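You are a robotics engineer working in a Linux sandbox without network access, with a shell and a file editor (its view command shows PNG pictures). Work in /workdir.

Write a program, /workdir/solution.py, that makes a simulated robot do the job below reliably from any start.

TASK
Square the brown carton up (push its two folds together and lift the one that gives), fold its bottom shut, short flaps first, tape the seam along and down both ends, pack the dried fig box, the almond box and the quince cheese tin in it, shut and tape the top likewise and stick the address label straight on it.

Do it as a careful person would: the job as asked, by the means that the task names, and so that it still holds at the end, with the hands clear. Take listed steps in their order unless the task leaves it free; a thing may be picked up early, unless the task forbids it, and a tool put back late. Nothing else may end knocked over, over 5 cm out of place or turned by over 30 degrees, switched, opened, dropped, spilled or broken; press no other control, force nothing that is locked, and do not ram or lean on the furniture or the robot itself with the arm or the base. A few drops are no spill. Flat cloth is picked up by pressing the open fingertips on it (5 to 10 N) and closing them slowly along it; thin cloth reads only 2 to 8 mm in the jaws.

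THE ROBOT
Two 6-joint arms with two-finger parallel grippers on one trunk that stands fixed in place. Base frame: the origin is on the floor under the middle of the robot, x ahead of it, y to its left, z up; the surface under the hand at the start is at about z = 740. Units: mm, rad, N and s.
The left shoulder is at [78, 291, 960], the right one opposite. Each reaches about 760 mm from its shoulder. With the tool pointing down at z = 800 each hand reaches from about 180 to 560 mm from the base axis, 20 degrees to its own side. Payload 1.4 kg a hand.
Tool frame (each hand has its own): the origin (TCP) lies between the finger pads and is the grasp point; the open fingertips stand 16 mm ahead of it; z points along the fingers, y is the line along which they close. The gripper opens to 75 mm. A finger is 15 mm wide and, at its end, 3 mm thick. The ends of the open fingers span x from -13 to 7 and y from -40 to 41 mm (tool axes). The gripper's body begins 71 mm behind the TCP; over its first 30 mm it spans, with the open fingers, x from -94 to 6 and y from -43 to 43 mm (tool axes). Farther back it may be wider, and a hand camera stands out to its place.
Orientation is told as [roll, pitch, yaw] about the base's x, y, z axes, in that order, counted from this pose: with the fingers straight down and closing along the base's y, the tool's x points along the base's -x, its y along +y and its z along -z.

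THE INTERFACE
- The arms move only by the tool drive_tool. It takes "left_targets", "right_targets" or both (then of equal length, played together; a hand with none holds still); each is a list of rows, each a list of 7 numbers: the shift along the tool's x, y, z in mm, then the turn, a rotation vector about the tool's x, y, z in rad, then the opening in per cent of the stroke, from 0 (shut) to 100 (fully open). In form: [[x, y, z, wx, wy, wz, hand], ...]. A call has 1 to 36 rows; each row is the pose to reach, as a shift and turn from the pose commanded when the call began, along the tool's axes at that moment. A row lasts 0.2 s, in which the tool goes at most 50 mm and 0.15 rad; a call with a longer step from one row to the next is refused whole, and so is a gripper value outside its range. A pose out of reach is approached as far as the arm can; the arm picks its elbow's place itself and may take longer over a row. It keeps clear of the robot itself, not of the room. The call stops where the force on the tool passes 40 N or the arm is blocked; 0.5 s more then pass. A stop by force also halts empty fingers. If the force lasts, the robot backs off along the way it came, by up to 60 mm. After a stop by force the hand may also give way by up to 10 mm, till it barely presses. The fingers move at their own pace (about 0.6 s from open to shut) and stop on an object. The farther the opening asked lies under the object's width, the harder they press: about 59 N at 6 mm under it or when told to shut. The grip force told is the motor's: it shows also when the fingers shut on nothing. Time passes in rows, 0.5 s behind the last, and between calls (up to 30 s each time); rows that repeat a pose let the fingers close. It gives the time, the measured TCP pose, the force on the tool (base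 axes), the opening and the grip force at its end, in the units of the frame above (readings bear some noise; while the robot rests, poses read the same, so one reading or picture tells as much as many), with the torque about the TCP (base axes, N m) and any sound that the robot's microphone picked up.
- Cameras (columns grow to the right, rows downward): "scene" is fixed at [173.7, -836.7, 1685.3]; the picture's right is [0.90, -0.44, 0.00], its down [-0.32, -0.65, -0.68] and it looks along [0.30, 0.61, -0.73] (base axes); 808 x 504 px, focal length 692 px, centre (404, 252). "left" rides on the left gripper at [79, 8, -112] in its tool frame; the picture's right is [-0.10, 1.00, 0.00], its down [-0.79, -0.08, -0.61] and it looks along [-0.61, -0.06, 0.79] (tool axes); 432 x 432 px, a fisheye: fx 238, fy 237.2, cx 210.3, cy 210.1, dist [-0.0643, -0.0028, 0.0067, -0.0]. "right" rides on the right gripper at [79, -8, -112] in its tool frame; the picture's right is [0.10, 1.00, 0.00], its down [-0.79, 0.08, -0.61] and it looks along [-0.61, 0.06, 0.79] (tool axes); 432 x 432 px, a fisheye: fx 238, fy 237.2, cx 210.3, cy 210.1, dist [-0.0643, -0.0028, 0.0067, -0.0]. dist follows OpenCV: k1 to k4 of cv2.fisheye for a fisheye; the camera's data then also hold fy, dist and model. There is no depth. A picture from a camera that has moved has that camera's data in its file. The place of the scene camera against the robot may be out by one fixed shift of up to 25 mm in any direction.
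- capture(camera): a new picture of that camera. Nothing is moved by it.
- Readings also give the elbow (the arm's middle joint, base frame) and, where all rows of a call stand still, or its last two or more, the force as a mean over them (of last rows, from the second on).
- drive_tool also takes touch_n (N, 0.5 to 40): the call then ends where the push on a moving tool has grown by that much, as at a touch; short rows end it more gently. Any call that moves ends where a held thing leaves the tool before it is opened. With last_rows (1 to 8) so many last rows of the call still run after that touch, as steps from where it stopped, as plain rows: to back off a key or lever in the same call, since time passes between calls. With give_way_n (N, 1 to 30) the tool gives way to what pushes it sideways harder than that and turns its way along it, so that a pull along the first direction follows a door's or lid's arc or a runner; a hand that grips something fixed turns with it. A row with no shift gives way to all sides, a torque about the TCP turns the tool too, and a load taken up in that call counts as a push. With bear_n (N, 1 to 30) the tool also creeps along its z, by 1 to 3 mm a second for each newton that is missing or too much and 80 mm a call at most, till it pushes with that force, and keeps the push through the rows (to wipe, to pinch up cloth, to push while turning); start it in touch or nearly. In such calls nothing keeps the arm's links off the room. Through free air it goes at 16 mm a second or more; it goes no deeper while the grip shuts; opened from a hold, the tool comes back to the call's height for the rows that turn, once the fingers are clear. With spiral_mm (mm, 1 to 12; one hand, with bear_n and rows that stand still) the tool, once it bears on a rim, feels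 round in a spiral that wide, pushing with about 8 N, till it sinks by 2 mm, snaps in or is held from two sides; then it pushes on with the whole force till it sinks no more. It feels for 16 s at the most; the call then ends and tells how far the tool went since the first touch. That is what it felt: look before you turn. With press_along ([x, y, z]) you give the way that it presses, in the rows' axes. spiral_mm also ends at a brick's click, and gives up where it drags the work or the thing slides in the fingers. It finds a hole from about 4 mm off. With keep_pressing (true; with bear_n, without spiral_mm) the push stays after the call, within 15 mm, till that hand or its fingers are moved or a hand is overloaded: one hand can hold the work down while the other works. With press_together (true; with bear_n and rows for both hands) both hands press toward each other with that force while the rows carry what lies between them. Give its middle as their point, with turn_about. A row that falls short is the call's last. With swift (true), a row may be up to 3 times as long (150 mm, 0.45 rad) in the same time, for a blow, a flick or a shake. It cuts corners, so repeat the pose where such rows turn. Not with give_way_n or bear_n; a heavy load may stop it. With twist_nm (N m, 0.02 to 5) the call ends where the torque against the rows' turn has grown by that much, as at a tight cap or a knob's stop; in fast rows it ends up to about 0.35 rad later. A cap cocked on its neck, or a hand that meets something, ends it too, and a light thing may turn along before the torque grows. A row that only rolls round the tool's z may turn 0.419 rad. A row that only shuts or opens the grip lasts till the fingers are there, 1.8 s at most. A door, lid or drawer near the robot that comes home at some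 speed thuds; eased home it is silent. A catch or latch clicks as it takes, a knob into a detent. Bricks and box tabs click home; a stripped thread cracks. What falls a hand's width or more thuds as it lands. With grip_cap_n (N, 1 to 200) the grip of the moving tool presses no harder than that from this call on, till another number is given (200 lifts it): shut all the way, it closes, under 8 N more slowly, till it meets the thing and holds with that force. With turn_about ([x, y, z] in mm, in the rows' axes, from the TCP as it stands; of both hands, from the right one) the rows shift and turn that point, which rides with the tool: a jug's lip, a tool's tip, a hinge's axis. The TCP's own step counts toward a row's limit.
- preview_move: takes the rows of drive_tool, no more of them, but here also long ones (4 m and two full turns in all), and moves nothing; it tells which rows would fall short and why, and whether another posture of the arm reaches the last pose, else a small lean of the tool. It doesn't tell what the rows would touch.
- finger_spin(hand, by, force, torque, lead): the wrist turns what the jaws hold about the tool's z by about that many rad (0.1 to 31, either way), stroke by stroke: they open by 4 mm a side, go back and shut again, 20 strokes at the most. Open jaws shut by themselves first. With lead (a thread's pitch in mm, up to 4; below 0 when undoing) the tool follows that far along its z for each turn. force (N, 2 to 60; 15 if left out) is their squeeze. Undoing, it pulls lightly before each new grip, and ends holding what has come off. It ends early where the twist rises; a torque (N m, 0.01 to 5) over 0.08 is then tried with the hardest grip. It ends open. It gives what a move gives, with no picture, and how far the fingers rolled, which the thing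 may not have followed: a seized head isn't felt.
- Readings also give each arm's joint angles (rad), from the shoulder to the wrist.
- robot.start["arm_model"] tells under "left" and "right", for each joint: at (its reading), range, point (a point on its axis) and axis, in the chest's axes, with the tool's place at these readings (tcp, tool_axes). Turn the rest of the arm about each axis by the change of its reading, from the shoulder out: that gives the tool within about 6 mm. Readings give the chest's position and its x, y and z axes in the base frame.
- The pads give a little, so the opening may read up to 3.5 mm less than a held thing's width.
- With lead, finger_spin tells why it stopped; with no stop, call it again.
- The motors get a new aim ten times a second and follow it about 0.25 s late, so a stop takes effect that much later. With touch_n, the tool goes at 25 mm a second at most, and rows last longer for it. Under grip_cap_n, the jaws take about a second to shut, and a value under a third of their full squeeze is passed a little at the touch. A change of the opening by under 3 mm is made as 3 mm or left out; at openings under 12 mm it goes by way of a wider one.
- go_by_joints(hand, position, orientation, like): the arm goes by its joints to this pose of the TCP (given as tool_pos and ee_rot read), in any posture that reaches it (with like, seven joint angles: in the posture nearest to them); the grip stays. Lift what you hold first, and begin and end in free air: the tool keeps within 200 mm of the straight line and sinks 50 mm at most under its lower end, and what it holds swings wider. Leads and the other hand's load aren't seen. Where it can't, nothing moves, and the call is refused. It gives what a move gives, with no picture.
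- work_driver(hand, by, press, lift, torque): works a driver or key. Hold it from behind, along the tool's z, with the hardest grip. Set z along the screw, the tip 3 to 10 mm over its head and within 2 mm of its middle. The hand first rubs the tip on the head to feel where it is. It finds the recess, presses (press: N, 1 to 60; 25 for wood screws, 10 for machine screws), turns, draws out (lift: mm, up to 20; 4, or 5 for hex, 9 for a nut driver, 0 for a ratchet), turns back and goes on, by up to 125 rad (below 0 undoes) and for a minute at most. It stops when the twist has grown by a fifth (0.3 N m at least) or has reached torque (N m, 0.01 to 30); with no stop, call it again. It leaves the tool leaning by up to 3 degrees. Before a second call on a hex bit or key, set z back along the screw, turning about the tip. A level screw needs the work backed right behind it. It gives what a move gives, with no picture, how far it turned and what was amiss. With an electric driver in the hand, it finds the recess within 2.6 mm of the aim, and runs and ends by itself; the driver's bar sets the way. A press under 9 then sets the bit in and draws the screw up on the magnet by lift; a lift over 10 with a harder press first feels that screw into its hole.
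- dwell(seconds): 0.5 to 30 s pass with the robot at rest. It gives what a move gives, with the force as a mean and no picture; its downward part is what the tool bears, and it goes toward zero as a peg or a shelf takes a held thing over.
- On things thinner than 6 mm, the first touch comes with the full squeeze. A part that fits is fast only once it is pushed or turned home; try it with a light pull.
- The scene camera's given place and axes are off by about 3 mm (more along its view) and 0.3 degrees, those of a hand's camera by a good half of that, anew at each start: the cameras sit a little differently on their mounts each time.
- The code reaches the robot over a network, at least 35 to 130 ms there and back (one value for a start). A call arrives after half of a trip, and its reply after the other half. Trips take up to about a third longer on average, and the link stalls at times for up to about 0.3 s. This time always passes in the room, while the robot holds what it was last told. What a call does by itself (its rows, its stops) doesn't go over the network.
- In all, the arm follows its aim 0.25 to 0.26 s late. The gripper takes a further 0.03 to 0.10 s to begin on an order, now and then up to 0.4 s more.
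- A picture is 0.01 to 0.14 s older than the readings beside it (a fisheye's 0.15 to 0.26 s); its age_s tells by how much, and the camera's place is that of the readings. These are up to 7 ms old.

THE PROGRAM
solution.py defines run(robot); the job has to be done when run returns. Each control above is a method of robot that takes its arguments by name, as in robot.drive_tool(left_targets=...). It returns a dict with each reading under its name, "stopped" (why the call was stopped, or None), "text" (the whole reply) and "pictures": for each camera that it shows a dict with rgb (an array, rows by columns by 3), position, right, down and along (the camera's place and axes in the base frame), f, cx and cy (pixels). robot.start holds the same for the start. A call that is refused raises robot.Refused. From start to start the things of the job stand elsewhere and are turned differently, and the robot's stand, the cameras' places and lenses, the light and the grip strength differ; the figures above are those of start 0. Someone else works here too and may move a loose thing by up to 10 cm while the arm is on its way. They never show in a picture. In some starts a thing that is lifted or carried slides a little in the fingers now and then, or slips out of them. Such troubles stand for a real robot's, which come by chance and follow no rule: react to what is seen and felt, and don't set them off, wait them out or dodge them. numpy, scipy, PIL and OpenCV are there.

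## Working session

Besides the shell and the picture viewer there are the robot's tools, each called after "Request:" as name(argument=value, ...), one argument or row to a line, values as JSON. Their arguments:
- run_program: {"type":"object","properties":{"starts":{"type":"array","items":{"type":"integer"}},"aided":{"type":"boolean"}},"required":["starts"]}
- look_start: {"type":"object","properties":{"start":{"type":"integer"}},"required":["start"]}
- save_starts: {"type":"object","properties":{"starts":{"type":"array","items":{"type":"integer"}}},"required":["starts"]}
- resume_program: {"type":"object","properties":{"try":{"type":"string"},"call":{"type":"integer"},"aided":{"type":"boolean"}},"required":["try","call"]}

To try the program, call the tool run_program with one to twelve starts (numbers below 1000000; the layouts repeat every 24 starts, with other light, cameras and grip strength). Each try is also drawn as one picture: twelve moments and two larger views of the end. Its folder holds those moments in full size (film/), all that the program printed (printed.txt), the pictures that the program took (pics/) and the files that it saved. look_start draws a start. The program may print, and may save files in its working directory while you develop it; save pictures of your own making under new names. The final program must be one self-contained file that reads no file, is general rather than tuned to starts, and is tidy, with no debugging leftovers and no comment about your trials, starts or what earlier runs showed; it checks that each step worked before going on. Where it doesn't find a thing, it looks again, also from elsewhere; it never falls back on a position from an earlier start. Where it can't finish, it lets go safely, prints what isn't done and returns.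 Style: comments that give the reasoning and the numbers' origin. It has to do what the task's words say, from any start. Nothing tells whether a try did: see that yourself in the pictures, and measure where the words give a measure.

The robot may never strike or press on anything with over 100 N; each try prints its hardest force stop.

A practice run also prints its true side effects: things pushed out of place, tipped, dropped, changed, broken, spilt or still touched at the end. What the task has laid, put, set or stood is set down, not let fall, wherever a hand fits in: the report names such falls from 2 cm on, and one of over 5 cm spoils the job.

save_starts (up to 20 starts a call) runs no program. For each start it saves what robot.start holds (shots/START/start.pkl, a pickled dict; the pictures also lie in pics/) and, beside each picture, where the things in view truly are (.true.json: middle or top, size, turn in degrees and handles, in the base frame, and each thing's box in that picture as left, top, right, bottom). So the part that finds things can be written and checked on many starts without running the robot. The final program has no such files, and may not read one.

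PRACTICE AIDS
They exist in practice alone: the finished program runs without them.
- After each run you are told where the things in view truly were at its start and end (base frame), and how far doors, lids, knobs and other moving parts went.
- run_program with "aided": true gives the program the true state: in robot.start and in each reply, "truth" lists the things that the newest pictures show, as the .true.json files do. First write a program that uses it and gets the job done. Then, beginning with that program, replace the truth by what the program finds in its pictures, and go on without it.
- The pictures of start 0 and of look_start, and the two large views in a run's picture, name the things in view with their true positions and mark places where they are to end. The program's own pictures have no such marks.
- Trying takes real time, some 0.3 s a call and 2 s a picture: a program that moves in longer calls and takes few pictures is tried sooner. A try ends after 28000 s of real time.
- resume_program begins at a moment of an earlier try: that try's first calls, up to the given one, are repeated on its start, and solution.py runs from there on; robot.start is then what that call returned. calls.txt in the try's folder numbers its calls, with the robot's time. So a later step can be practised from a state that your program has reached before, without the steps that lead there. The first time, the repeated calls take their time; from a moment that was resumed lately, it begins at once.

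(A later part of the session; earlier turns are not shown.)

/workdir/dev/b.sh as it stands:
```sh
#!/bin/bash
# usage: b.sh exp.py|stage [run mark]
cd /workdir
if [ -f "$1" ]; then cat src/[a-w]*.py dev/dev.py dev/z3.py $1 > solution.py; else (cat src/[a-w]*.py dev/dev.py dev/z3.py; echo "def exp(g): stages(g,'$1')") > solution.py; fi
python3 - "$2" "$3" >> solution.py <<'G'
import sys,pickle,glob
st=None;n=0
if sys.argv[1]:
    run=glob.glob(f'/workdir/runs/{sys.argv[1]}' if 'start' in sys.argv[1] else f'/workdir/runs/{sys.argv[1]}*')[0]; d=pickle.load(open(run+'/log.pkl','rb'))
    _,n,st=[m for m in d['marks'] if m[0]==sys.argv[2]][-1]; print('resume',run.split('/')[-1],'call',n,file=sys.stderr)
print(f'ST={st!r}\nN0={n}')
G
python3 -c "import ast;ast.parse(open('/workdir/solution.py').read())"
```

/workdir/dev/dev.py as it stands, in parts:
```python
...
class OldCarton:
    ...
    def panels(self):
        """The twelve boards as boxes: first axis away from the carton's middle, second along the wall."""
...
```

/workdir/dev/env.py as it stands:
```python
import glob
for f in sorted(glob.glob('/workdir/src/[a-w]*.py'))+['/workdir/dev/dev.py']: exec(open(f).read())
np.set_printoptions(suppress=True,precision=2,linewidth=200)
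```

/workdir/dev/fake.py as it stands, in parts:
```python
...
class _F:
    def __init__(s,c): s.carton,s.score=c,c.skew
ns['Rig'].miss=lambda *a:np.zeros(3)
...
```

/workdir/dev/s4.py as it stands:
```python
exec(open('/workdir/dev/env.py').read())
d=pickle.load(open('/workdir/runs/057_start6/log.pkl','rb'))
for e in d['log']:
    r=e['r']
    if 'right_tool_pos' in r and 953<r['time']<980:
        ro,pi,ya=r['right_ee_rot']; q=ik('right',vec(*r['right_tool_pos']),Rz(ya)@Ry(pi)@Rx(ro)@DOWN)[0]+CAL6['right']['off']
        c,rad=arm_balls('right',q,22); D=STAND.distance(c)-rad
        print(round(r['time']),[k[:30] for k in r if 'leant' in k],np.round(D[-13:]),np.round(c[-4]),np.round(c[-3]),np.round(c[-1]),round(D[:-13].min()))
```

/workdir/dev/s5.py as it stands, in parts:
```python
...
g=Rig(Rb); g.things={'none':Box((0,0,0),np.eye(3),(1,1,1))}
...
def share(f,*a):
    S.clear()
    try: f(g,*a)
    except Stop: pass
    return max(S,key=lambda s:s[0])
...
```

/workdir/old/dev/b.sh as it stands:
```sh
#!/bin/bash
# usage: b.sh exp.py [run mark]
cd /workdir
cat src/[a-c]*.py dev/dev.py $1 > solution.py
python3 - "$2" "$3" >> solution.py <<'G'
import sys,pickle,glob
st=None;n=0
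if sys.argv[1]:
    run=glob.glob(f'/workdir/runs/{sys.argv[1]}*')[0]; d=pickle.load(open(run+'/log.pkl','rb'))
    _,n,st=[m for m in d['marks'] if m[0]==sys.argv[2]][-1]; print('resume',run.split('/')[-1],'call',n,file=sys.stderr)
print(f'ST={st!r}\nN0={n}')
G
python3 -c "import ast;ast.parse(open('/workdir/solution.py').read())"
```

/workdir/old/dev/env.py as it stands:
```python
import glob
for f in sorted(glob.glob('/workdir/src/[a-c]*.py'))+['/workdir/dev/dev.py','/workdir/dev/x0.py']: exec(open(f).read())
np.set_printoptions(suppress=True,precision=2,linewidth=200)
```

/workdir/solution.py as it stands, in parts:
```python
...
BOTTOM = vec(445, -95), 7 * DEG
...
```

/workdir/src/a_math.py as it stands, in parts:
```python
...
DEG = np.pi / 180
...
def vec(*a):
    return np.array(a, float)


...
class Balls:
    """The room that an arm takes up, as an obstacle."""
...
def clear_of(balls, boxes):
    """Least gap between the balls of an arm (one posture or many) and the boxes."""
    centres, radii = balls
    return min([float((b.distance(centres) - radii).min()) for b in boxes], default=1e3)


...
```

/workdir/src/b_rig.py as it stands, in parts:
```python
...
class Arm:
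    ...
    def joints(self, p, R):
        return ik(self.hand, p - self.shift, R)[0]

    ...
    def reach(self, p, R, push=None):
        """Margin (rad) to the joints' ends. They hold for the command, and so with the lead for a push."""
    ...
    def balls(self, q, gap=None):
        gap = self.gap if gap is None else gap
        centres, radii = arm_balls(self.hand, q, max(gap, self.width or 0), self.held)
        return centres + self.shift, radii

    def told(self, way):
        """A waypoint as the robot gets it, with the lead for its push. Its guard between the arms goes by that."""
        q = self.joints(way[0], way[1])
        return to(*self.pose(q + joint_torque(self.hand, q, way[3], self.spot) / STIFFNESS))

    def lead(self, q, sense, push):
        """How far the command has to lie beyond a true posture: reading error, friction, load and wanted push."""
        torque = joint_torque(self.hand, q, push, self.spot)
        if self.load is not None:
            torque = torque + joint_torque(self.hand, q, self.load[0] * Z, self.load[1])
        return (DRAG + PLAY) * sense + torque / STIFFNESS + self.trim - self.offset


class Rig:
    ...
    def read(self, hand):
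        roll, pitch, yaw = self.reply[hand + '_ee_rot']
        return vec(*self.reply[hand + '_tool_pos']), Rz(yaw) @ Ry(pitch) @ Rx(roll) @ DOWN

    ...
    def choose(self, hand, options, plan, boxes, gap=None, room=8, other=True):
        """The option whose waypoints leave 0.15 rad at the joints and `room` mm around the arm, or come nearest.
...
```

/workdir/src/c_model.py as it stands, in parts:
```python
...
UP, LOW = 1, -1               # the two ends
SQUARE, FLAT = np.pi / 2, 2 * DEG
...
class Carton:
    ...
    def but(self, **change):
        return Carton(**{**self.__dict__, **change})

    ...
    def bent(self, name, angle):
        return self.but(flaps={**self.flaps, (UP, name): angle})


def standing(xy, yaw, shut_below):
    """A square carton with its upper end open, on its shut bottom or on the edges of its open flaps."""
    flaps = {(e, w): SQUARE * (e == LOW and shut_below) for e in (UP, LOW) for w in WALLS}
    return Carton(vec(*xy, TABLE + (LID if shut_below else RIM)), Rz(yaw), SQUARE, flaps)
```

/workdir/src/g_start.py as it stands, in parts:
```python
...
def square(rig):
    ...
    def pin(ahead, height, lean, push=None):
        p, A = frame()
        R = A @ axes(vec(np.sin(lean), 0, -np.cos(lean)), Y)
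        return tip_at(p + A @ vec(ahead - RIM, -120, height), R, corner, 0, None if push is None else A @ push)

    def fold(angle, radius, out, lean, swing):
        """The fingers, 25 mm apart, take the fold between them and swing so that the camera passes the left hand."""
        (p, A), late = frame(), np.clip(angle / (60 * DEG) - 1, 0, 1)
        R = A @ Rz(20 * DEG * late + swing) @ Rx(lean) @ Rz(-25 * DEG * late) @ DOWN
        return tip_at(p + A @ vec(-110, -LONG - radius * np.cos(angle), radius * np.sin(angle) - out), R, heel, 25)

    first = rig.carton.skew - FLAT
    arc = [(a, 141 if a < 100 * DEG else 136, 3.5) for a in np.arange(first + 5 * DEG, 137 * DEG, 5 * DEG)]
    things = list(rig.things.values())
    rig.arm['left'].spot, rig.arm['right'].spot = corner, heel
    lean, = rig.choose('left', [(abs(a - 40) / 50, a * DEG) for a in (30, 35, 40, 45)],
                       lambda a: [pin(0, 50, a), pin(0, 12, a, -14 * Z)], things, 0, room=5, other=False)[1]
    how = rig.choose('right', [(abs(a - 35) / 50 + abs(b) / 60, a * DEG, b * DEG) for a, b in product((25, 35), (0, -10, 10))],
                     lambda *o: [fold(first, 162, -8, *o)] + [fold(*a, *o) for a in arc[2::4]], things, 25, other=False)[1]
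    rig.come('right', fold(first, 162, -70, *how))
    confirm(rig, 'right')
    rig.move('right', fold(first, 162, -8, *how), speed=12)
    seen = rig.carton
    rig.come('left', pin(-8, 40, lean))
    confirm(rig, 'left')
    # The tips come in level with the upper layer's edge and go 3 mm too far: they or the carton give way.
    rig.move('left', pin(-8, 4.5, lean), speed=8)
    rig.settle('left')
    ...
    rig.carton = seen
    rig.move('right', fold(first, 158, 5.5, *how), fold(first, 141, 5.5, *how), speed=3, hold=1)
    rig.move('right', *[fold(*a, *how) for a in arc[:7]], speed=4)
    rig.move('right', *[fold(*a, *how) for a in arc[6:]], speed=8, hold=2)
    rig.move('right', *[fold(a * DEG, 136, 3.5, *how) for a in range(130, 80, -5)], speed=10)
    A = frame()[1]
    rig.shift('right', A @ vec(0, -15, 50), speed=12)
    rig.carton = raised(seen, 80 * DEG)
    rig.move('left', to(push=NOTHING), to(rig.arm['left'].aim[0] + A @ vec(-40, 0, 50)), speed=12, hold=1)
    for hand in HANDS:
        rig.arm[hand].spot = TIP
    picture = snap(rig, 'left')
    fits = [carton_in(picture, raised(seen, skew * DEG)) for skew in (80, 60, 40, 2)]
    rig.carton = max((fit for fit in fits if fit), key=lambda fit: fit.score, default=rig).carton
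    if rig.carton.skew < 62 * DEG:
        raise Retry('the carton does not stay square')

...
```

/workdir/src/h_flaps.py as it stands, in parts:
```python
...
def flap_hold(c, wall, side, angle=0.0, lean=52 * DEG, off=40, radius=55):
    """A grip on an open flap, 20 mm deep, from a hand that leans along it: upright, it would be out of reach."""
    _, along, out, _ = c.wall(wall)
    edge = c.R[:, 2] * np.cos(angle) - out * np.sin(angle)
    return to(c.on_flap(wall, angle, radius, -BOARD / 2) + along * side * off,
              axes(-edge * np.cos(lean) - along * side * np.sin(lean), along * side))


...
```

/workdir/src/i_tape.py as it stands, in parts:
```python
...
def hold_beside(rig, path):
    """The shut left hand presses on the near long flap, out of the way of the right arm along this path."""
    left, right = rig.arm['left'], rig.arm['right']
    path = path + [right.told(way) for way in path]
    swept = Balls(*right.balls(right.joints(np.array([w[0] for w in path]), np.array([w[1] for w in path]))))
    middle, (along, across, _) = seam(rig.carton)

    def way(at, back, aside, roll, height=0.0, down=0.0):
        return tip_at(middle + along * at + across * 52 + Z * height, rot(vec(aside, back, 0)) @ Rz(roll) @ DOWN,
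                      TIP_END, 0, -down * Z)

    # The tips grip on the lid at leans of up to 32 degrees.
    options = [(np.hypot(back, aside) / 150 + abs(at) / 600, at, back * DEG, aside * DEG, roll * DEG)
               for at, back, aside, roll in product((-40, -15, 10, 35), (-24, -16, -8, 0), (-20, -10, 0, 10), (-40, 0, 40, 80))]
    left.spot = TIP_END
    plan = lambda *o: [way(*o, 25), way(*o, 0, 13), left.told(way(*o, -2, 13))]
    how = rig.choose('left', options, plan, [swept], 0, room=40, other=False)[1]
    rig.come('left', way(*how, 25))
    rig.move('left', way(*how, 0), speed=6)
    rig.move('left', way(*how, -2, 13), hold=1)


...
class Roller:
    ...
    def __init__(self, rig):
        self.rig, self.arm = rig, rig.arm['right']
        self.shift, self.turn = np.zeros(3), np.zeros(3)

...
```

```bash
cd /workdir && cat src/e_find.py
```

```text
# ---------------------------------------------------------------- finding things

GOODS = {'fig': vec(100, 52, 36), 'almond': vec(85, 50, 34), 'tin': vec(52, 52, 44)}
LABEL = vec(114, 76, 0.2)


def ring(radius, height, count=36):
    out = Rz(np.arange(count) * 2 * np.pi / count)
    return out[..., 0] * radius + Z * height, out[..., 1] * radius * 2 * np.pi / count, []


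def lines(*corners):
    """The edge points of a run of straight lines."""
    legs = [(a, b, int(norm(b - a) / 7)) for a, b in zip(corners, corners[1:])]
    return (np.vstack([a + np.outer((np.arange(n) + 0.5) / n, b - a) for a, b, n in legs]),
            np.vstack([np.tile((b - a) / n, (n, 1)) for a, b, n in legs]), [])


def solid(centre, size):
    return box_shape([Box(centre, np.eye(3), size)])


def joined(*shapes):
    points, tangents, solids = zip(*shapes)
    return np.vstack(points), np.vstack(tangents), sum(solids, [])


def placed(shape, p, R):
    return p + shape[0] @ R.T, shape[1] @ R.T, [Box(p + R @ b.centre, R @ b.R, 2 * b.half) for b in shape[2]]


class Kind:
    """A thing's colour and outline in its own frame, the height of that frame as it stands, and the room it takes."""

    def __init__(self, colour, shape, height, turn, room):
        self.colour, self.shape, self.height, self.turn, self.room = colour, shape, TABLE + height, turn, room


# Sizes as measured in the pictures. `turn` is how far each way a thing has to be turned to try all its poses. The
# label's x points from its free end into the feeder; the gun's frame lies in its hub, with x to its front and z up.
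KINDS = {
    'fig': Kind('purple', solid(NOTHING, GOODS['fig']), 18, SQUARE, (NOTHING, GOODS['fig'])),
    'almond': Kind('green', solid(NOTHING, GOODS['almond']), 17, SQUARE, (NOTHING, GOODS['almond'])),
    'tin': Kind('yellow', ring(26, 22, 24), 22, 0, (NOTHING, GOODS['tin'])),
    'label': Kind('white', lines(*(LABEL * (x, y, 0) / 2 for x, y in ((1, 1), (1, -1), (-1, -1), (-1, 1), (1, 1)))),
                  75, SQUARE, (vec(14, 0, -36), (144, 120, 78))),
    'gun': Kind('red', joined(ring(37.5, 25), solid(vec(-125, -27.5, 0), (130, 22, 30))), 29, np.pi,
                (vec(-36.5, -10.5, 0), (310, 130, 58))),
    'leaflet': Kind('white', lines(vec(45, 210, 90), vec(0, 210, 0), vec(0, -210, 0), vec(45, -210, 90)), 1, 0.7,
                    (vec(97, 0, 132), (194, 420, 266))),
}


class Thing(Box):
    """The room that a thing on the table takes up, with the place p and the yaw of its own frame."""

    def __init__(self, name, p, yaw):
        centre, size = KINDS[name].room
        super().__init__(p + Rz(yaw) @ centre, Rz(yaw), size)
        self.name, self.p, self.yaw = name, p, yaw

    def at(self, p, yaw):
        return Thing(self.name, p, yaw)


def fit_thing(picture, name, p, R, spread=(6, 6, 1.5, 0.005, 0.005, 0.12), blur=4.0):
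    kind = KINDS[name]
    fit = refine(picture, kind.colour, lambda x: placed(kind.shape, p + x[:3], rot(x[3:]) @ R), np.zeros(6), spread, blur)
    fit.pose = p + fit.x[:3], rot(fit.x[3:]) @ R
    return fit


def guesses(picture, name):
    """Poses of a thing on the table that roughly explain the patches of its colour."""
    kind = KINDS[name]
    if name == 'leaflet':     # it runs into the wall's white, so all of the table's back is searched
        starts = [(vec(750, 0, kind.height), 260, 20)]
    else:
        top = kind.height + kind.shape[0][:, 2].mean()
        patches = [picture.onto(outline[::3, 0], top) for outline in picture.blobs(kind.colour)[:8]]
        starts = [(vec(*patch.mean(0)[:2], kind.height), 15, 5) for patch in patches
                  if 30 < np.ptp(patch, axis=0).max() < 190 and norm(patch.mean(0)[:2]) < 1000][:4]
    return [(p + vec(*x[:2], 0), Rz(x[2])) for p, reach, step in starts
            for x in sweep(picture, kind.colour, placed(kind.shape, p, np.eye(3)), p, reach, kind.turn, step, 2)]


def locate(pictures, name, last=None):
    """The thing where the pictures agree best, or None. last is where it was seen before."""
    kind = KINDS[name]
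    known = [(vec(*last.p[:2], kind.height), last.R)] if last else []
    fits = [fit_thing(picture, name, *pose, blur=5) for picture in pictures for pose in known + guesses(picture, name)]
    fits = [fit for fit in fits if fit.matched > 0.3 * len(kind.shape[0]) / (3 if kind.shape[2] else 1) and fit.share > 0.6]
    if not fits:
        return None
    agree = lambda a: [b for b in fits if norm(a.pose[0] - b.pose[0]) < 15]
    best = max(max(map(agree, fits), key=lambda group: sum(fit.score for fit in group)), key=lambda fit: fit.score)
    p, yaw = best.pose[0], heading(best.pose[1][:, 0])
    return Thing(name, p, yaw if name == 'gun' else wrap(yaw, np.pi))


def lying_flat(xy, yaw):
    """At yaw 0 the fold that gives is on the right, and the flaps of the end UP point to the robot."""
    return Carton(vec(*xy, TABLE + BOARD + SHORT / 2 * np.sin(FLAT)), Rz(yaw) @ Ry(-SQUARE), FLAT)


def fit_carton(picture, c, spread, blur=4.0):
    """spread: shift and turn, then the skew and the four upper flaps if they are to be fitted too."""
    def changed(x):
        x = np.r_[x, np.zeros(11 - len(x))]
        return Carton(c.p + x[:3], rot(x[3:6]) @ c.R, c.skew + x[6],
                      {**c.flaps, **{(UP, w): c.flaps[UP, w] + a for w, a in zip(WALLS, x[7:])}})

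    fit = refine(picture, 'brown', lambda x: box_shape(changed(x).boxes()), np.zeros(len(spread)), spread, blur)
    fit.carton = changed(fit.x)
    return fit


def search_carton(picture, c, reach, turn, step, spread, count=3):
    """The best fit among the poses that a grid around c suggests."""
    grid = sweep(picture, 'brown', box_shape(c.boxes()), c.p, reach, turn, step, count)
    blur = 0.6 * step * picture.data['f'] / norm(c.p - picture.p)
    return max((fit_carton(picture, c.but(p=c.p + vec(*x[:2], 0), R=Rz(x[2]) @ c.R), spread, max(blur, 3)) for x in grid),
               key=lambda fit: fit.score)


def swing(picture, c, wall):
    """The carton with this upper flap at the angle that fits the picture best."""
    others = c.boxes([(UP, wall)])

    def score(angle):
        points, tangents, flap = box_shape([c.bent(wall, angle).panels()[UP, wall]])
        seen = visible(picture, 'brown', points, tangents, others + flap)
        uv, normal, weight = picture.trace(points[seen], tangents[seen])
        return weight @ (np.exp(-picture.misses('brown', uv, normal)[1] / 8) - 0.35) - 2 * abs(angle - c.flaps[UP, wall])

    return c.bent(wall, max(np.arange(-12, 112, 3) * DEG, key=score))


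def carton_in(picture, c, flaps=()):
    """The carton in a picture, near c or up to 11 cm away, or None. The named flaps may stand at any angle."""
    c, shut = c.levelled(), min(c.flaps[UP, w] for w in WALLS) > 85 * DEG
    spread = [6, 6, 2, 0.012, 0.012, 0.04] + ([] if shut or c.skew < 2 * FLAT else [0.06] + [0.06] * 4)
    fit = fit_carton(picture, c, spread, 6)
    if fit.share < 0.65:
        wide = search_carton(picture, c, 110, 0.6, 10, spread)
        fit = wide if wide.score > 1.25 * max(fit.score, 0) + 8 else fit
    for wall in flaps:
        fit = fit_carton(picture, swing(picture, fit.carton, wall), np.multiply(spread, 0.6), 3)
    return fit if fit.matched > 40 and fit.share > 0.5 else None


# ---------------------------------------------------------------- calibration

# How far the readings are out, as found on the flat carton: joints, the arm's base, the camera's mount. The last
# row is what no such constant explains, and differs from posture to posture.
ERRORS = np.r_[vec(0.8, 0.8, 0.8, 4, 1.8, 1.8) * DEG, [10] * 3, [1.5] * 3, [0.2 * DEG] * 3]
SCATTER = vec(0.1, 0.12, 0.12, 0.2, 0.15, 0.12) * DEG
ROUGH = vec(15, 15, 15, 0.07, 0.07, 0.07)


CELL = 10
CELLS = np.moveaxis(np.mgrid[100:900:CELL, -900:900:CELL, TABLE:TABLE + 1], 0, -1)[:, :, 0]


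def plan_view(pictures, colour):
    """For each cell of the table: the pictures that show this colour there, less those that show another."""
    votes = np.zeros(CELLS.shape[:2], np.float32)
    for picture in pictures:
        pixels = picture.pixels(picture.project(CELLS))
        steep = np.linalg.norm(CELLS - picture.p, axis=-1) < 3 * (picture.p[2] - TABLE)
        votes += (2.0 * picture.mask(colour)[pixels] - 1) * picture.free[pixels] * steep
    return votes


def flat_guess(pictures):
    """The flat carton's outline laid over the plan view where it covers most card."""
    votes, best = np.clip(plan_view(pictures, 'card'), -1, 1), []
    near = np.moveaxis(np.mgrid[-23:24, -23:24, 0:1], 0, -1)[:, :, 0] * CELL
    for yaw in np.arange(0, 180, 5) * DEG:
        inside = Box(NOTHING, Rz(yaw), (2 * RIM, LONG + SHORT, 1)).distance(near) < 0
        cover = cv2.filter2D(votes, -1, inside.astype(np.float32), borderType=cv2.BORDER_CONSTANT)
        best.append((cover.max(), yaw, CELLS.reshape(-1, 3)[cover.argmax()]))
    cover, yaw, p = max(best, key=lambda item: item[0])
    return lying_flat(p[:2], yaw) if cover > 200 else None


def table_top(pictures):
    """The robot stands square to the table, so its edges are where the rows and columns of wooden cells end."""
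    wood = plan_view(pictures, 'wood') > 1
    x = CELLS[wood.sum(1) > 25, 0, 0]
    y = CELLS[0, wood[CELLS[:, 0, 0] < 600].sum(0) > 6, 1]
    return Box(((x.min() + 1000) / 2, (y.min() + y.max()) / 2, TABLE), np.eye(3), (1000 - x.min(), np.ptp(y), 2000))


def good(fits):
    return [(picture, fit) for picture, fit in fits if fit.matched > 50 and fit.share > 0.5]


def calibrate(arms, sightings):
    """Finds both arms' reading errors from the flat carton's seeming poses. Returns it, and each picture's misfit."""
    whiten = []
    for picture, fit in sightings:
        _, _, points, turns = chain(picture.hand, picture.reading)
        moves = np.c_[np.cross(turns, fit.carton.p - points), turns].T * SCATTER
        whiten.append(np.linalg.inv(np.linalg.cholesky(
            fit.covariance + moves @ moves.T + np.diag([0.5] * 3 + [3e-6] * 3))))
    first = max(sightings, key=lambda sighting: sighting[1].score)[1].carton

    def unpack(x):
        errors = {h: np.split(e * ERRORS, (6, 9)) for h, e in zip(HANDS, x[:30].reshape(2, 15))}
        return errors, lying_flat(first.p[:2] + 30 * x[30:32], first.yaw + 0.1 * x[32])

    def misfit(x):
        errors, c = unpack(x)
        rows = []
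        for (picture, fit), W in zip(sightings, whiten):
            p, R = picture.place(*errors[picture.hand])
            turn = picture.R @ R.T
            rows.append(W @ np.r_[picture.p + turn @ (c.p - p) - fit.carton.p, cv2.Rodrigues(turn @ c.R @ fit.carton.R.T)[0][:, 0]])
        return np.array(rows)

    x, trust = np.zeros(33), np.ones((len(sightings), 1))
    for _ in range(3):        # a picture that was fitted wrongly loses its weight
        x = least_squares(lambda x: np.r_[(misfit(x) * trust).ravel(), x[:30]], x, max_nfev=4).x
        off = np.sqrt((misfit(x) ** 2).mean(1, keepdims=True))
        trust = 1 / (1 + (off / max(2 * np.median(off), 2)) ** 2)
    errors, c = unpack(x)
    for hand in HANDS:
        arms[hand].offset, arms[hand].shift, arms[hand].eye = errors[hand]
    return c, off[:, 0]


def calibrate_on_carton(arms, pictures):
    """Calibrates both arms on the flat carton and returns it, or None if a hand has not seen enough of it."""
    guess = {h: flat_guess([picture for picture in pictures if picture.hand == h]) for h in HANDS}
    if None in guess.values():
        return None
    # Only the slots between its flaps tell one end from the other, so all pictures decide that together.
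    yaw = {h: guess['right'].yaw + wrap(guess[h].yaw - guess['right'].yaw, np.pi) for h in HANDS}
    twins = [[(picture, search_carton(picture, lying_flat(guess[picture.hand].p[:2], yaw[picture.hand] + turn),
                                      40, 0.1, 10, ROUGH, 2)) for picture in pictures] for turn in (0, np.pi)]
    sightings = good(max(twins, key=lambda fits: sum(max(fit.score, 0) for _, fit in fits)))
    for spread in (ROUGH / 4, None):
        if min(sum(picture.hand == h for picture, _ in sightings) for h in HANDS) < 3:
            return None
        c, off = calibrate(arms, sightings)
        for picture in pictures:
            picture.p, picture.R = picture.place(picture.arm.offset, picture.arm.shift, picture.arm.eye)
        if spread is not None:
            sightings = good([(picture, fit_carton(picture, c, spread, 5)) for picture in pictures])
    return c if np.median(off) < 2 else None
```

```bash
cd /workdir && export OMP_NUM_THREADS=1 && (timeout 500 python3 dev/s5.py 0 lt '(425,440,455)' '(-70,-85)' '(3,7)' & timeout 500 python3 dev/s5.py 1 slt '(440,460)' '(-90,-115)' '(0,4)' > /tmp/top.txt; wait; cat /tmp/top.txt)
```

```text
425 -70 3: | far  1.00 l70 near  1.00 | hold  1.00 tape 0.02 stand 33 beside 20
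425 -70 7: | far  1.00 l70 near  1.00 | hold  1.00 tape 0.18 stand 28 beside 18
425 -85 3: | far  1.00 l70 near  1.00 | hold  1.00 tape 0.15 stand 39 beside 18
425 -85 7: | far  1.00 l70 near  1.00 | hold  1.00 tape 0.19 stand 28 beside 14
440 -70 3: | far  1.00 l70 near  1.00 | hold  1.00 tape -0.25 stand 16 beside 21
440 -70 7: | far  1.00 l70 near  1.00 | hold  1.00 tape 0.21 stand 34 beside 20
440 -85 3: | far  1.00 l70 near  1.00 | hold  0.93 tape 0.17 stand 45 beside 18
440 -85 7: | far  1.00 l70 near  1.00 | hold  1.00 tape 0.21 stand 34 beside 20
455 -70 3: | far  1.00 l70 near  1.00 | hold  1.00 tape -0.30 stand 16 beside 22
455 -70 7: | far  1.00 l70 near  1.00 | hold  1.00 tape 0.20 stand 42 beside 22
455 -85 3: | far  1.00 l70 near  1.00 | hold  1.00 tape 0.11 stand 39 beside 20
455 -85 7: | far  1.00 l70 near  1.00 | hold  1.00 tape 0.24 stand 42 beside 24
440 -90 0:  1.00  1.00  1.00  0.83 | far  1.00 l70 near  1.00 | hold  1.00 tape -0.26 stand -21 beside 23
440 -90 4:  1.00  1.00  1.00  0.86 | far  1.00 l70 near  1.00 | hold  1.00 tape 0.19 stand 7 beside 28
440 -115 0:  1.00  1.00  1.00  0.73 | far  1.00 l70 near  1.00 | hold  1.00 tape 0.16 stand 25 beside 18
440 -115 4:  1.00  1.00  1.00  0.73 | far  1.00 l70 near  1.00 | hold  1.00 tape 0.20 stand 8 beside 16
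460 -90 0:  1.00  1.00  1.00  0.73 | far  1.00 l70 near  1.00 | hold  1.00 tape -0.33 stand -21 beside 24
460 -90 4:  1.00  1.00  1.00  0.80 | far  1.00 l70 near  1.00 | hold  1.00 tape 0.18 stand 19 beside 26
460 -115 0:  1.00  1.00  1.00  0.75 | far  1.00 l70 near  1.00 | hold  1.00 tape 0.20 stand 27 beside 19
460 -115 4:  1.00  1.00  1.00  0.75 | far  1.00 l70 near  1.00 | hold  1.00 tape 0.24 stand 24 beside 16
```

```bash
cd /workdir && export OMP_NUM_THREADS=1 && cat > src/m_job.py <<'E'


# ---------------------------------------------------------------- the job

# The carton's places (x, y and yaw), chosen for the arms' reach.
STOOD = BOTTOM = vec(442, -80), 7 * DEG
LEFT_PACKS = vec(425, 20), -15 * DEG
TOP = vec(455, -97), 4 * DEG
E
dev/b.sh done && (timeout 560 python3 dev/fake.py -q 0 1 2 3 4 5 > /tmp/d1.txt 2>&1 & timeout 560 python3 dev/fake.py -q 6 7 8 9 10 13 > /tmp/d2.txt 2>&1; wait); cat /tmp/d1.txt /tmp/d2.txt | grep -E '====|!!|GIVEUP|sim|choose . (-|0\.[0-5])|Error' | cut -c1-190 | head -150
```

```text
========= 0
   !! t=122 move/square:1600 apart 76 reach {'l': 0.77} obst {'l': (229, 'tin')} stand {'l': -2}
   choose r -125.00 (-1 20d 52d 40)
   choose l 0.50 (16d -30)
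   choose l -2.71 (1 80d 85 65d)
   choose r -333.33 (-1 60d 70 85d)
       choose l 0.47 (10 -24d -20d -40d)
   choose r -333.33 (-1 60d 70 85d)
       choose l 0.49 (35 -16d -10d -40d)
   !! t=923 move/roll:2009 apart 46 reach {'r': 0.39} obst {'r': (125, 'label')} stand {'r': 0}
   !! t=925 move/roll:2009 apart 50 reach {'r': 0.4} obst {'r': (111, 'label')} stand {'r': -8}
   !! t=927 move/roll:2009 apart 54 reach {'r': 0.41} obst {'r': (103, 'label')} stand {'r': -9}
   !! t=936 move/roll:2009 apart 134 reach {'r': 0.41} obst {'r': (105, 'label')} stand {'r': -7}
   choose l 0.59 (20d 0d -1)
sim 1084 cpu 14
========= 1
   !! t=85 move/square:1588 apart 127 reach {'l': 0.78} obst {'l': (165, 'fig')} stand {'l': 0}
   !! t=87 move/settle:463 apart 133 reach {'l': 0.78} obst {'l': (165, 'fig')} stand {'l': 0}
   !! t=88 move/square:1590 apart 135 reach {'l': 0.78} obst {'l': (165, 'fig')} stand {'l': 2}
   !! t=118 move/square:1600 apart 77 reach {'l': 0.77} obst {'l': (163, 'fig')} stand {'l': -9}
   choose r -125.00 (-1 20d 52d 40)
   !! t=123 come/stand_up:1634 apart 66 reach {'l': 0.17} obst {'l': (134, 'fig')} stand {'l': -5}
   choose l 0.57 (12d -35)
   choose l -2.71 (1 80d 85 65d)
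   choose r -333.33 (-1 60d 70 85d)
       choose l 0.47 (10 -24d -20d -40d)
   choose l 0.18 ((35d 45d))
   !! t=536 come/shift_open:1715 apart 295 reach {'l': 0.38} obst {'l': (2, 'label')} stand {'l': 115}
   choose r -333.33 (-1 60d 70 85d)
       choose l 0.56 (-15 -16d -20d -40d)
   !! t=926 move/roll:2009 apart 44 reach {'r': 0.34} obst {'r': (73, 'label')} stand {'r': -6}
   !! t=928 move/roll:2009 apart 55 reach {'r': 0.34} obst {'r': (66, 'label')} stand {'r': -7}
   !! t=938 move/roll:2009 apart 132 reach {'r': 0.35} obst {'r': (72, 'label')} stand {'r': -4}
   choose l 0.59 (25d 0d 1)
   !! t=1031 move/stick_label:2255 apart 77 reach {'l': -0.03} obst {'l': (43, 'leaflet')} stand {'l': 113}
   !! t=1034 rest/stick_label:2256 apart 119 reach {'l': -0.0} obst {'l': (46, 'leaflet')} stand {'l': 124}
sim 1088 cpu 15
========= 2
   choose l -2.60 (almond@[472 250]81 ([-23   0  17] R))
   !! t=26 move/take:1408 apart 372 reach {'l': 0.48} obst {'l': (-21, 'label')} stand {'l': 103}
   !! t=29 move/take:1418 apart 374 reach {'l': 0.55} obst {'l': (-14, 'label')} stand {'l': 105}
   !! t=30 come/put:1424 apart 380 reach {'l': 0.4} obst {'l': (-7, 'label')} stand {'l': 110}
   choose l -125.00 ([  0 -25   6] -180d 0d)
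   !! t=148 move/square:1600 apart 76 reach {'l': 0.73} obst {'l': (225, 'tin')} stand {'l': -2}
   choose r -125.00 (-1 20d 52d 40)
   choose l 0.46 (16d -30)
   choose l -2.71 (1 80d 85 65d)
   choose r -333.33 (-1 60d 70 85d)
       choose l 0.47 (10 -24d -20d -40d)
   !! t=436 move/roll:2009 apart 43 reach {'r': 0.01} obst {'r': (165, 'label')} stand {'r': 46}
   choose r -333.33 (-1 60d 70 85d)
       choose l 0.55 (-15 -16d -20d -40d)
   !! t=953 move/roll:2009 apart 44 reach {'r': 0.37} obst {'r': (91, 'label')} stand {'r': -6}
   !! t=955 move/roll:2009 apart 55 reach {'r': 0.42} obst {'r': (86, 'label')} stand {'r': -7}
   !! t=965 move/roll:2009 apart 133 reach {'r': 0.47} obst {'r': (90, 'label')} stand {'r': -5}
   choose l 0.59 (25d 0d 1)
   !! t=1056 move/stick_label:2255 apart 77 reach {'l': -0.01} obst {'l': (147, 'leaflet')} stand {'l': 113}
sim 1112 cpu 16
========= 3
   !! t=105 move/square:1588 apart 123 reach {'l': 0.83} obst {'l': (235, 'tin')} stand {'l': 1}
   !! t=106 move/settle:463 apart 135 reach {'l': 0.83} obst {'l': (235, 'tin')} stand {'l': 1}
   !! t=121 move/square:1595 apart 18 reach {'r': 0.42} obst {'r': (99, 'tin')} stand {'r': 83}
   !! t=131 move/square:1596 apart 21 reach {'r': 0.44} obst {'r': (128, 'leaflet')} stand {'r': 121}
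   !! t=137 move/square:1600 apart 64 reach {'l': 0.82} obst {'l': (232, 'tin')} stand {'l': -9}
   choose r -125.00 (-1 20d 52d 40)
   !! t=143 come/stand_up:1634 apart 78 reach {'l': 0.43} obst {'l': (182, 'label')} stand {'l': -1}
   choose l 0.50 (16d -30)
   choose l -2.71 (1 80d 85 65d)
   choose r -333.33 (-1 60d 70 85d)
       choose l 0.47 (10 -24d -20d -40d)
   choose l -0.04 ((30d 60d))
   !! t=537 tumble/w:2430 apart 231 reach {'l': 0.09, 'r': 0.27} obst {'l': (-1, 'label'), 'r': (118, 'tin')} stand {'l': 36, 'r': 80}
   !! t=538 tumble/w:2430 apart 211 reach {'l': 0.09, 'r': 0.32} obst {'l': (-1, 'label'), 'r': (130, 'tin')} stand {'l': 37, 'r': 79}
   !! t=540 tumble/w:2430 apart 209 reach {'l': 0.08, 'r': 0.29} obst {'l': (-1, 'label'), 'r': (136, 'tin')} stand {'l': 37, 'r': 79}
   !! t=541 tumble/w:2430 apart 209 reach {'l': 0.09, 'r': 0.28} obst {'l': (0, 'label'), 'r': (118, 'tin')} stand {'l': 35, 'r': 77}
   choose r -333.33 (-1 60d 70 85d)
   !! t=946 move/roll:2009 apart 58 reach {'r': 0.49} obst {'r': (49, 'label')} stand {'r': 2}
   choose l 0.59 (15d 0d 1)
   !! t=1050 move/stick_label:2255 apart 77 reach {'l': -0.01} obst {'l': (151, 'leaflet')} stand {'l': 113}
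sim 1107 cpu 18
========= 4
   !! t=118 move/square:1600 apart 76 reach {'l': 0.73} obst {'l': (217, 'tin')} stand {'l': -2}
   choose r -125.00 (-1 20d 52d 40)
   choose l 0.50 (16d -30)
   choose l -2.71 (1 80d 85 65d)
   choose r -333.33 (-1 60d 70 85d)
       choose l 0.45 (10 -24d -20d -40d)
   !! t=405 move/roll:2009 apart 42 reach {'r': 0.01} obst {'r': (161, 'label')} stand {'r': 48}
   choose r -333.33 (-1 60d 70 85d)
       choose l 0.59 (-15 -16d -20d -40d)
   !! t=921 move/roll:2009 apart 46 reach {'r': 0.34} obst {'r': (98, 'label')} stand {'r': -7}
   !! t=923 move/roll:2009 apart 56 reach {'r': 0.34} obst {'r': (88, 'label')} stand {'r': -8}
   !! t=933 move/roll:2009 apart 133 reach {'r': 0.34} obst {'r': (91, 'label')} stand {'r': -5}
   choose l 0.59 (20d 0d -1)
sim 1085 cpu 16
========= 5
   choose l -125.00 (almond@[482 340]-1)
   choose l -125.00 ([  0 -25   6] -180d 0d)
   choose r -125.00 (-1 20d 52d 40)
   choose l 0.57 (12d -35)
   choose l -2.71 (1 80d 85 65d)
   choose r -333.33 (-1 60d 70 85d)
       choose l 0.42 (10 -24d -20d -40d)
   !! t=425 move/roll:2009 apart 43 reach {'r': -0.01} obst {'r': (198, 'fig')} stand {'r': 45}
   choose r -333.33 (-1 60d 70 85d)
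   choose l 0.59 (20d 0d -1)
sim 1100 cpu 14
========= 6
   choose l -125.00 ([  0 -25   6] -180d 0d)
   !! t=107 move/square:1595 apart 18 reach {'r': 0.4} obst {'r': (102, 'tin')} stand {'r': 95}
   !! t=117 move/square:1596 apart 21 reach {'r': 0.42} obst {'r': (206, 'tin')} stand {'r': 119}
   !! t=123 move/square:1600 apart 64 reach {'l': 0.83} obst {'l': (248, 'tin')} stand {'l': 1}
   choose r -125.00 (-1 20d 52d 40)
   choose l 0.57 (12d -35)
   choose l -2.71 (1 80d 85 65d)
   choose r -333.33 (-1 60d 70 85d)
       choose l 0.41 (10 -24d -20d -40d)
   !! t=410 move/roll:2009 apart 44 reach {'r': -0.01} obst {'r': (156, 'label')} stand {'r': 45}
   choose r -333.33 (-1 60d 70 85d)
   choose l 0.59 (20d 0d 1)
   !! t=1026 move/stick_label:2255 apart 77 reach {'l': -0.01} obst {'l': (202, 'leaflet')} stand {'l': 115}
sim 1082 cpu 13
========= 7
   !! t=97 move/square:1600 apart 76 reach {'l': 0.74} obst {'l': (183, 'fig')} stand {'l': -2}
   choose r -125.00 (-1 20d 52d 40)
   !! t=102 come/stand_up:1634 apart 111 reach {'l': 0.24} obst {'l': (127, 'fig')} stand {'l': 2}
   choose l 0.50 (16d -30)
   choose l -2.71 (1 80d 85 65d)
   choose r -333.33 (-1 60d 70 85d)
       choose l 0.46 (10 -24d -20d -40d)
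   !! t=384 move/roll:2009 apart 43 reach {'r': 0.01} obst {'r': (179, 'label')} stand {'r': 46}
   choose r -333.33 (-1 60d 70 85d)
       choose l 0.54 (-15 -16d -20d -40d)
   !! t=900 move/roll:2009 apart 42 reach {'r': 0.34} obst {'r': (125, 'label')} stand {'r': 1}
   !! t=901 move/roll:2009 apart 46 reach {'r': 0.35} obst {'r': (104, 'label')} stand {'r': -8}
   !! t=904 move/roll:2009 apart 54 reach {'r': 0.4} obst {'r': (94, 'label')} stand {'r': -8}
   !! t=913 move/roll:2009 apart 135 reach {'r': 0.4} obst {'r': (104, 'label')} stand {'r': -6}
   choose l 0.59 (15d 0d -1)
sim 1059 cpu 13
========= 8
   choose l -125.00 (fig@[461 410]16)
   !! t=83 move/square:1588 apart 136 reach {'l': 0.75} obst {'l': (194, 'almond')} stand {'l': 2}
   !! t=85 move/settle:463 apart 147 reach {'l': 0.75} obst {'l': (194, 'almond')} stand {'l': 2}
   !! t=116 move/square:1600 apart 77 reach {'l': 0.74} obst {'l': (186, 'almond')} stand {'l': -7}
   choose r -125.00 (-1 20d 52d 40)
   !! t=121 come/stand_up:1634 apart 105 reach {'l': 0.21} obst {'l': (124, 'almond')} stand {'l': -3}
   choose l 0.53 (12d -35)
   choose l -2.71 (1 80d 85 65d)
   choose r -333.33 (-1 60d 70 85d)
       choose l 0.47 (10 -24d -20d -40d)
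```

```bash
cd /workdir && export OMP_NUM_THREADS=1 && cat > dev/s6.py <<'E'
import sys; sys.argv=['x']; exec(open('/workdir/dev/s5.py').read().split("if __name__")[0])
for skew in (80,84,87,90,93,96):
    c=standing((442,-80),7*DEG,False).but(skew=skew*DEG).bent('left',SQUARE).bent('right',SQUARE); g.carton=c
    s=share(bend_long,'far'); side,lean,off,last=s[2]
    out=f'{skew} {s[0]:.2f} {s[1]} lean {lean/DEG:.0f} off {off} last {last/DEG:.0f}'
    for a in (0,last/2,last):
        w=flap_hold(c,'far',side,a,lean,off,60); b=g.arm['left'].balls(g.arm['left'].joints(w[0],w[1]),10)
        d=sorted((round(clear_of(b,[box])),str(k)) for k,box in c.panels().items() if k not in[(UP,'far'),(UP,'left'),(UP,'right')])[:2]; out+=f' | {d}'
    print(out)
E
python3 dev/s6.py; grep -h "skew" runs/05[2-7]*/log.txt | head -20
```

```text
80 -2.71 left lean 80 off 85 last 65 | [(52, 'far'), (60, 'left')] | [(45, "(1, 'near')"), (45, 'left')] | [(-8, "(1, 'near')"), (12, 'left')]
84 -0.27 left lean 80 off 85 last 65 | [(52, 'far'), (60, 'left')] | [(45, 'left'), (50, "(1, 'near')")] | [(-1, "(1, 'near')"), (12, 'left')]
87 1.00 left lean 80 off 85 last 70 | [(52, 'far'), (60, 'left')] | [(43, 'left'), (47, "(1, 'near')")] | [(5, "(1, 'near')"), (6, 'left')]
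90 1.00 left lean 75 off 85 last 70 | [(51, 'far'), (61, 'left')] | [(44, 'left'), (48, "(1, 'near')")] | [(3, "(1, 'near')"), (8, 'left')]
93 0.98 left lean 75 off 85 last 75 | [(51, 'far'), (60, 'left')] | [(42, 'left'), (47, "(1, 'near')")] | [(3, 'left'), (7, "(1, 'near')")]
96 1.00 left lean 70 off 85 last 75 | [(50, 'far'), (60, 'left')] | [(42, 'left'), (46, "(1, 'near')")] | [(4, 'left'), (6, "(1, 'near')")]
   [0 flap] c=[439  14 871] yaw -12.9 skew 87 UP n-0 l93 f-6 r91 LOW n0 l0 f1 r?
   [1 shifted] c=[439 -86 871] yaw 8.4 skew 87 UP n-0 l90 f-6 r91 LOW n0 l0 f? r-0
   [2 flap] c=[440 -86 871] yaw 8.4 skew 87 UP n-0 l90 f-6 r91 LOW n? l0 f1 r-0
   [3 long] c=[438 -86 871] yaw 8.1 skew 88 UP n-0 l90 f71 r91 LOW n? l0 f1 r-0
   [4 free] c=[439 -87 871] yaw 8.0 skew 87 UP n-0 l90 f38 r91 LOW n0 l0 f2 r?
   [5 edge] c=[438 -87 871] yaw 8.0 skew 87 UP n-0 l90 f38 r91 LOW n0 l0 f? r-0
   [6 creased] c=[439 -86 871] yaw 7.9 skew 87 UP n90 l90 f38 r91 LOW n-0 l0 f2 r?
   [7 free] c=[440 -87 871] yaw 8.1 skew 87 UP n47 l90 f38 r91 LOW n-0 l0 f? r-0
   [8 straddle] c=[440 -87 871] yaw 8.1 skew 87 UP n47 l90 f38 r91 LOW n-0 l0 f? r-0
   [9 shut] c=[436 -86 871] yaw 8.4 skew 87 UP n90 l90 f90 r91 LOW n2 l0 f? r-0
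   [13 ready] c=[436 -86 871] yaw 8.6 skew 87 UP n90 l90 f90 r91 LOW n2 l0 f? r?
   [14 edge] c=[436 -86 871] yaw 8.6 skew 87 UP n90 l90 f90 r91 LOW n2 l0 f? r?
   [15 top] c=[436 -86 871] yaw 8.6 skew 87 UP n90 l90 f90 r91 LOW n1 l0 f? r?
   [16 beside] c=[436 -86 871] yaw 8.6 skew 87 UP n90 l90 f90 r90 LOW n1 l0 f? r?
   [17 wall] c=[438 -89 871] yaw 7.9 skew 87 UP n90 l90 f90 r90 LOW n1 l0 f? r?
   [18 wall] c=[438 -89 871] yaw 7.9 skew 87 UP n90 l90 f90 r90 LOW n1 l0 f? r?
   [19 cut] c=[438 -89 871] yaw 7.8 skew 87 UP n90 l90 f90 r90 LOW n1 l0 f? r?
   [21 left end] c=[438 -89 871] yaw 7.9 skew 87 UP n90 l90 f90 r90 LOW n1 l0 f? r?
   [22 top] c=[438 -89 871] yaw 7.9 skew 87 UP n90 l90 f90 r90 LOW n1 l0 f? r?
   [23 right end] c=[438 -89 871] yaw 7.9 skew 87 UP n90 l90 f90 r90 LOW n1 l0 f? r?
```

```bash
cd /workdir && export OMP_NUM_THREADS=1 && python3 - <<'E'
import re
def sub(f,a,b):
    s=open(f).read(); assert s.count(a)==1,(f,a,s.count(a)); open(f,'w').write(s.replace(a,b))
sub('dev/fake.py',"    def __init__(s,c): s.carton,s.score=c,c.skew","    def __init__(s,c): s.carton,s.score=(c.but(skew=87*DEG) if c.skew<SQUARE and c.flaps[UP,'right']>.5 else c),c.skew")
sub('src/g_start.py',"A @ vec(-40, 0, 50))","A @ vec(-8, 0, 55))")
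sub('src/g_start.py',"""    how = rig.choose('right', [(abs(a - 35) / 50 + abs(b) / 60, a * DEG, b * DEG) for a, b in product((25, 35), (0, -10, 10))],
                     lambda *o: [fold(first, 162, -8, *o)] + [fold(*a, *o) for a in arc[2::4]], things, 25, other=False)[1]
""","""    pinning = rig.arm['left'].swept([pin(4, 0, lean, -14 * Z)], 0)
    options = [(abs(a - 35) / 50 + abs(b) / 60, a * DEG, b * DEG) for a, b in product((25, 35, 45), range(-20, 21, 10))]
    how = rig.choose('right', options, lambda *o: [fold(first, 162, -8, *o)] + [fold(*a, *o) for a in arc[2::4]],
                     things + [pinning], 25, other=False)[1]
""")
sub('src/b_rig.py',"""    def lead(self, q, sense, push):""","""    def swept(self, path, gap=None):
        \"\"\"The room that the other arm keeps out of: the robot itself refuses rows that come within some 20 mm.\"\"\"
        path = path + [self.told(way) for way in path]
        centres, radii = self.balls(self.joints(np.array([w[0] for w in path]), np.array([w[1] for w in path])), gap)
        return Balls(centres, radii + 20)

    def lead(self, q, sense, push):""")
sub('src/i_tape.py',"""    left, right = rig.arm['left'], rig.arm['right']
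    path = path + [right.told(way) for way in path]
    swept = Balls(*right.balls(right.joints(np.array([w[0] for w in path]), np.array([w[1] for w in path]))))
""","""    left = rig.arm['left']
""")
sub('src/i_tape.py',"options, plan, [swept], 0, room=40, other=False)","options, plan, [rig.arm['right'].swept(path)], 0, room=15, other=False)")
E
dev/b.sh done && (timeout 560 python3 dev/fake.py -q 0 1 2 3 4 5 > /tmp/d1.txt 2>&1 & timeout 560 python3 dev/fake.py -q 6 7 8 9 10 13 > /tmp/d2.txt 2>&1; wait); cat /tmp/d1.txt /tmp/d2.txt | grep -E '====|!!|GIVEUP|choose . (-|0\.[0-5])|Error' | grep -vE 'choose . -(125|333)|stick_label|0.59' | cut -c1-150 | head -100
```

```text
========= 0
   choose l 0.45 (16d -35)
       choose l -0.09 (10 -24d -20d -40d)
   choose l 0.20 ((10d 30d))
       choose l -0.03 (35 -16d -10d -40d)
========= 1
   !! t=85 move/square:1596 apart 127 reach {'l': 0.78} obst {'l': (165, 'fig')} stand {'l': 0}
   !! t=87 move/settle:469 apart 133 reach {'l': 0.78} obst {'l': (165, 'fig')} stand {'l': 0}
   !! t=88 move/square:1598 apart 135 reach {'l': 0.78} obst {'l': (165, 'fig')} stand {'l': 2}
       choose l -0.07 (10 -24d -20d -40d)
   choose l 0.09 ((25d 75d))
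   !! t=524 tumble/w:2436 apart 211 reach {'l': 0.35, 'r': 0.2} obst {'l': (-3, 'label'), 'r': (91, 'leaflet')} stand {'l': 93, 'r': 124}
       choose l 0.16 (-15 -16d -20d -40d)
========= 2
   choose l -2.60 (almond@[472 250]81 ([-23   0  17] R))
   !! t=26 move/take:1414 apart 372 reach {'l': 0.48} obst {'l': (-21, 'label')} stand {'l': 103}
   !! t=29 move/take:1424 apart 374 reach {'l': 0.55} obst {'l': (-14, 'label')} stand {'l': 105}
   !! t=30 come/put:1430 apart 380 reach {'l': 0.4} obst {'l': (-7, 'label')} stand {'l': 110}
   choose l 0.35 (20d -25)
       choose l -0.09 (10 -24d -20d -40d)
   choose l 0.29 ((25d 30d))
       choose l 0.15 (-15 -16d -20d -40d)
========= 3
   !! t=105 move/square:1596 apart 120 reach {'l': 0.83} obst {'l': (235, 'tin')} stand {'l': 1}
   !! t=106 move/settle:469 apart 131 reach {'l': 0.83} obst {'l': (235, 'tin')} stand {'l': 1}
       choose l -0.09 (10 -24d -20d -40d)
   choose l -0.04 ((45d 15d))
   !! t=543 tumble/w:2436 apart 208 reach {'l': 0.12, 'r': 0.23} obst {'l': (2, 'label'), 'r': (98, 'leaflet')} stand {'l': 96, 'r': 107}
   !! t=545 tumble/w:2436 apart 208 reach {'l': 0.14, 'r': 0.24} obst {'l': (2, 'label'), 'r': (98, 'leaflet')} stand {'l': 97, 'r': 107}
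   !! t=546 tumble/w:2436 apart 210 reach {'l': 0.13, 'r': 0.25} obst {'l': (1, 'label'), 'r': (97, 'leaflet')} stand {'l': 97, 'r': 108}
   !! t=547 tumble/w:2436 apart 229 reach {'l': 0.14, 'r': 0.19} obst {'l': (-1, 'label'), 'r': (89, 'leaflet')} stand {'l': 96, 'r': 108}
   !! t=552 come/shift_open:1723 apart 243 reach {'l': 0.18} obst {'l': (-4, 'label')} stand {'l': 102}
========= 4
       choose l -0.13 (10 -24d -20d -40d)
       choose l 0.24 (-15 -16d -20d -40d)
========= 5
       choose l -0.21 (10 -24d -20d -40d)
   choose l 0.49 ((25d 45d))
========= 6
       choose l -0.23 (10 -24d -20d -40d)
========= 7
       choose l -0.12 (10 -24d -20d -40d)
       choose l 0.10 (-15 -16d -20d -40d)
========= 8
   !! t=83 move/square:1596 apart 136 reach {'l': 0.75} obst {'l': (194, 'almond')} stand {'l': 2}
   !! t=85 move/settle:469 apart 147 reach {'l': 0.75} obst {'l': (194, 'almond')} stand {'l': 2}
       choose l -0.08 (10 -24d -20d -40d)
   !! t=722 move/crease:1773 apart 159 reach {'l': -1.0} obst {'l': (222, 'label')} stand {'l': 73}
   !! t=725 come/overbend:1794 apart 158 reach {'l': -1.0} obst {'l': (251, 'leaflet')} stand {'l': 74}
========= 9
   choose l 0.35 (16d -35)
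       choose l -0.11 (10 -24d -20d -40d)
   choose l 0.26 ((10d 30d))
       choose l -0.05 (35 -16d -10d -40d)
   !! t=940 move/roll:2015 apart 50 reach {'r': 0.3} obst {'r': (109, 'label')} stand {'r': 0}
========= 10
   choose l 0.38 (30d)
   choose r -0.35 (45d 0d)
   !! t=82 move/square:1591 apart 521 reach {'r': 0.37} obst {'r': (1, 'tin')} stand {'r': 36}
   !! t=89 move/square:1596 apart 85 reach {'l': 0.77} obst {'l': (229, 'tin')} stand {'l': -7}
   !! t=91 move/settle:469 apart 92 reach {'l': 0.78} obst {'l': (229, 'tin')} stand {'l': -7}
   !! t=92 move/square:1598 apart 94 reach {'l': 0.76} obst {'l': (226, 'tin')} stand {'l': -4}
   !! t=97 move/square:1601 apart 103 reach {'r': 0.52} obst {'r': (-8, 'tin')} stand {'r': 36}
   !! t=100 move/square:1602 apart 97 reach {'r': 0.45} obst {'r': (0, 'tin')} stand {'r': 36}
   !! t=106 move/square:1603 apart 17 reach {'r': 0.43} obst {'r': (82, 'tin')} stand {'r': 43}
   !! t=116 move/square:1604 apart 18 reach {'r': 0.46} obst {'r': (183, 'tin')} stand {'r': 98}
       choose l -0.10 (10 -24d -20d -40d)
       choose l 0.34 (-15 -16d -20d -40d)
========= 13
   choose l 0.53 (16d -35)
       choose l -0.14 (10 -24d -20d -40d)
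       choose l 0.24 (-15 -16d -20d -40d)
```

```bash
cd /workdir && dev/b.sh blong
```

```text
(no output)
```

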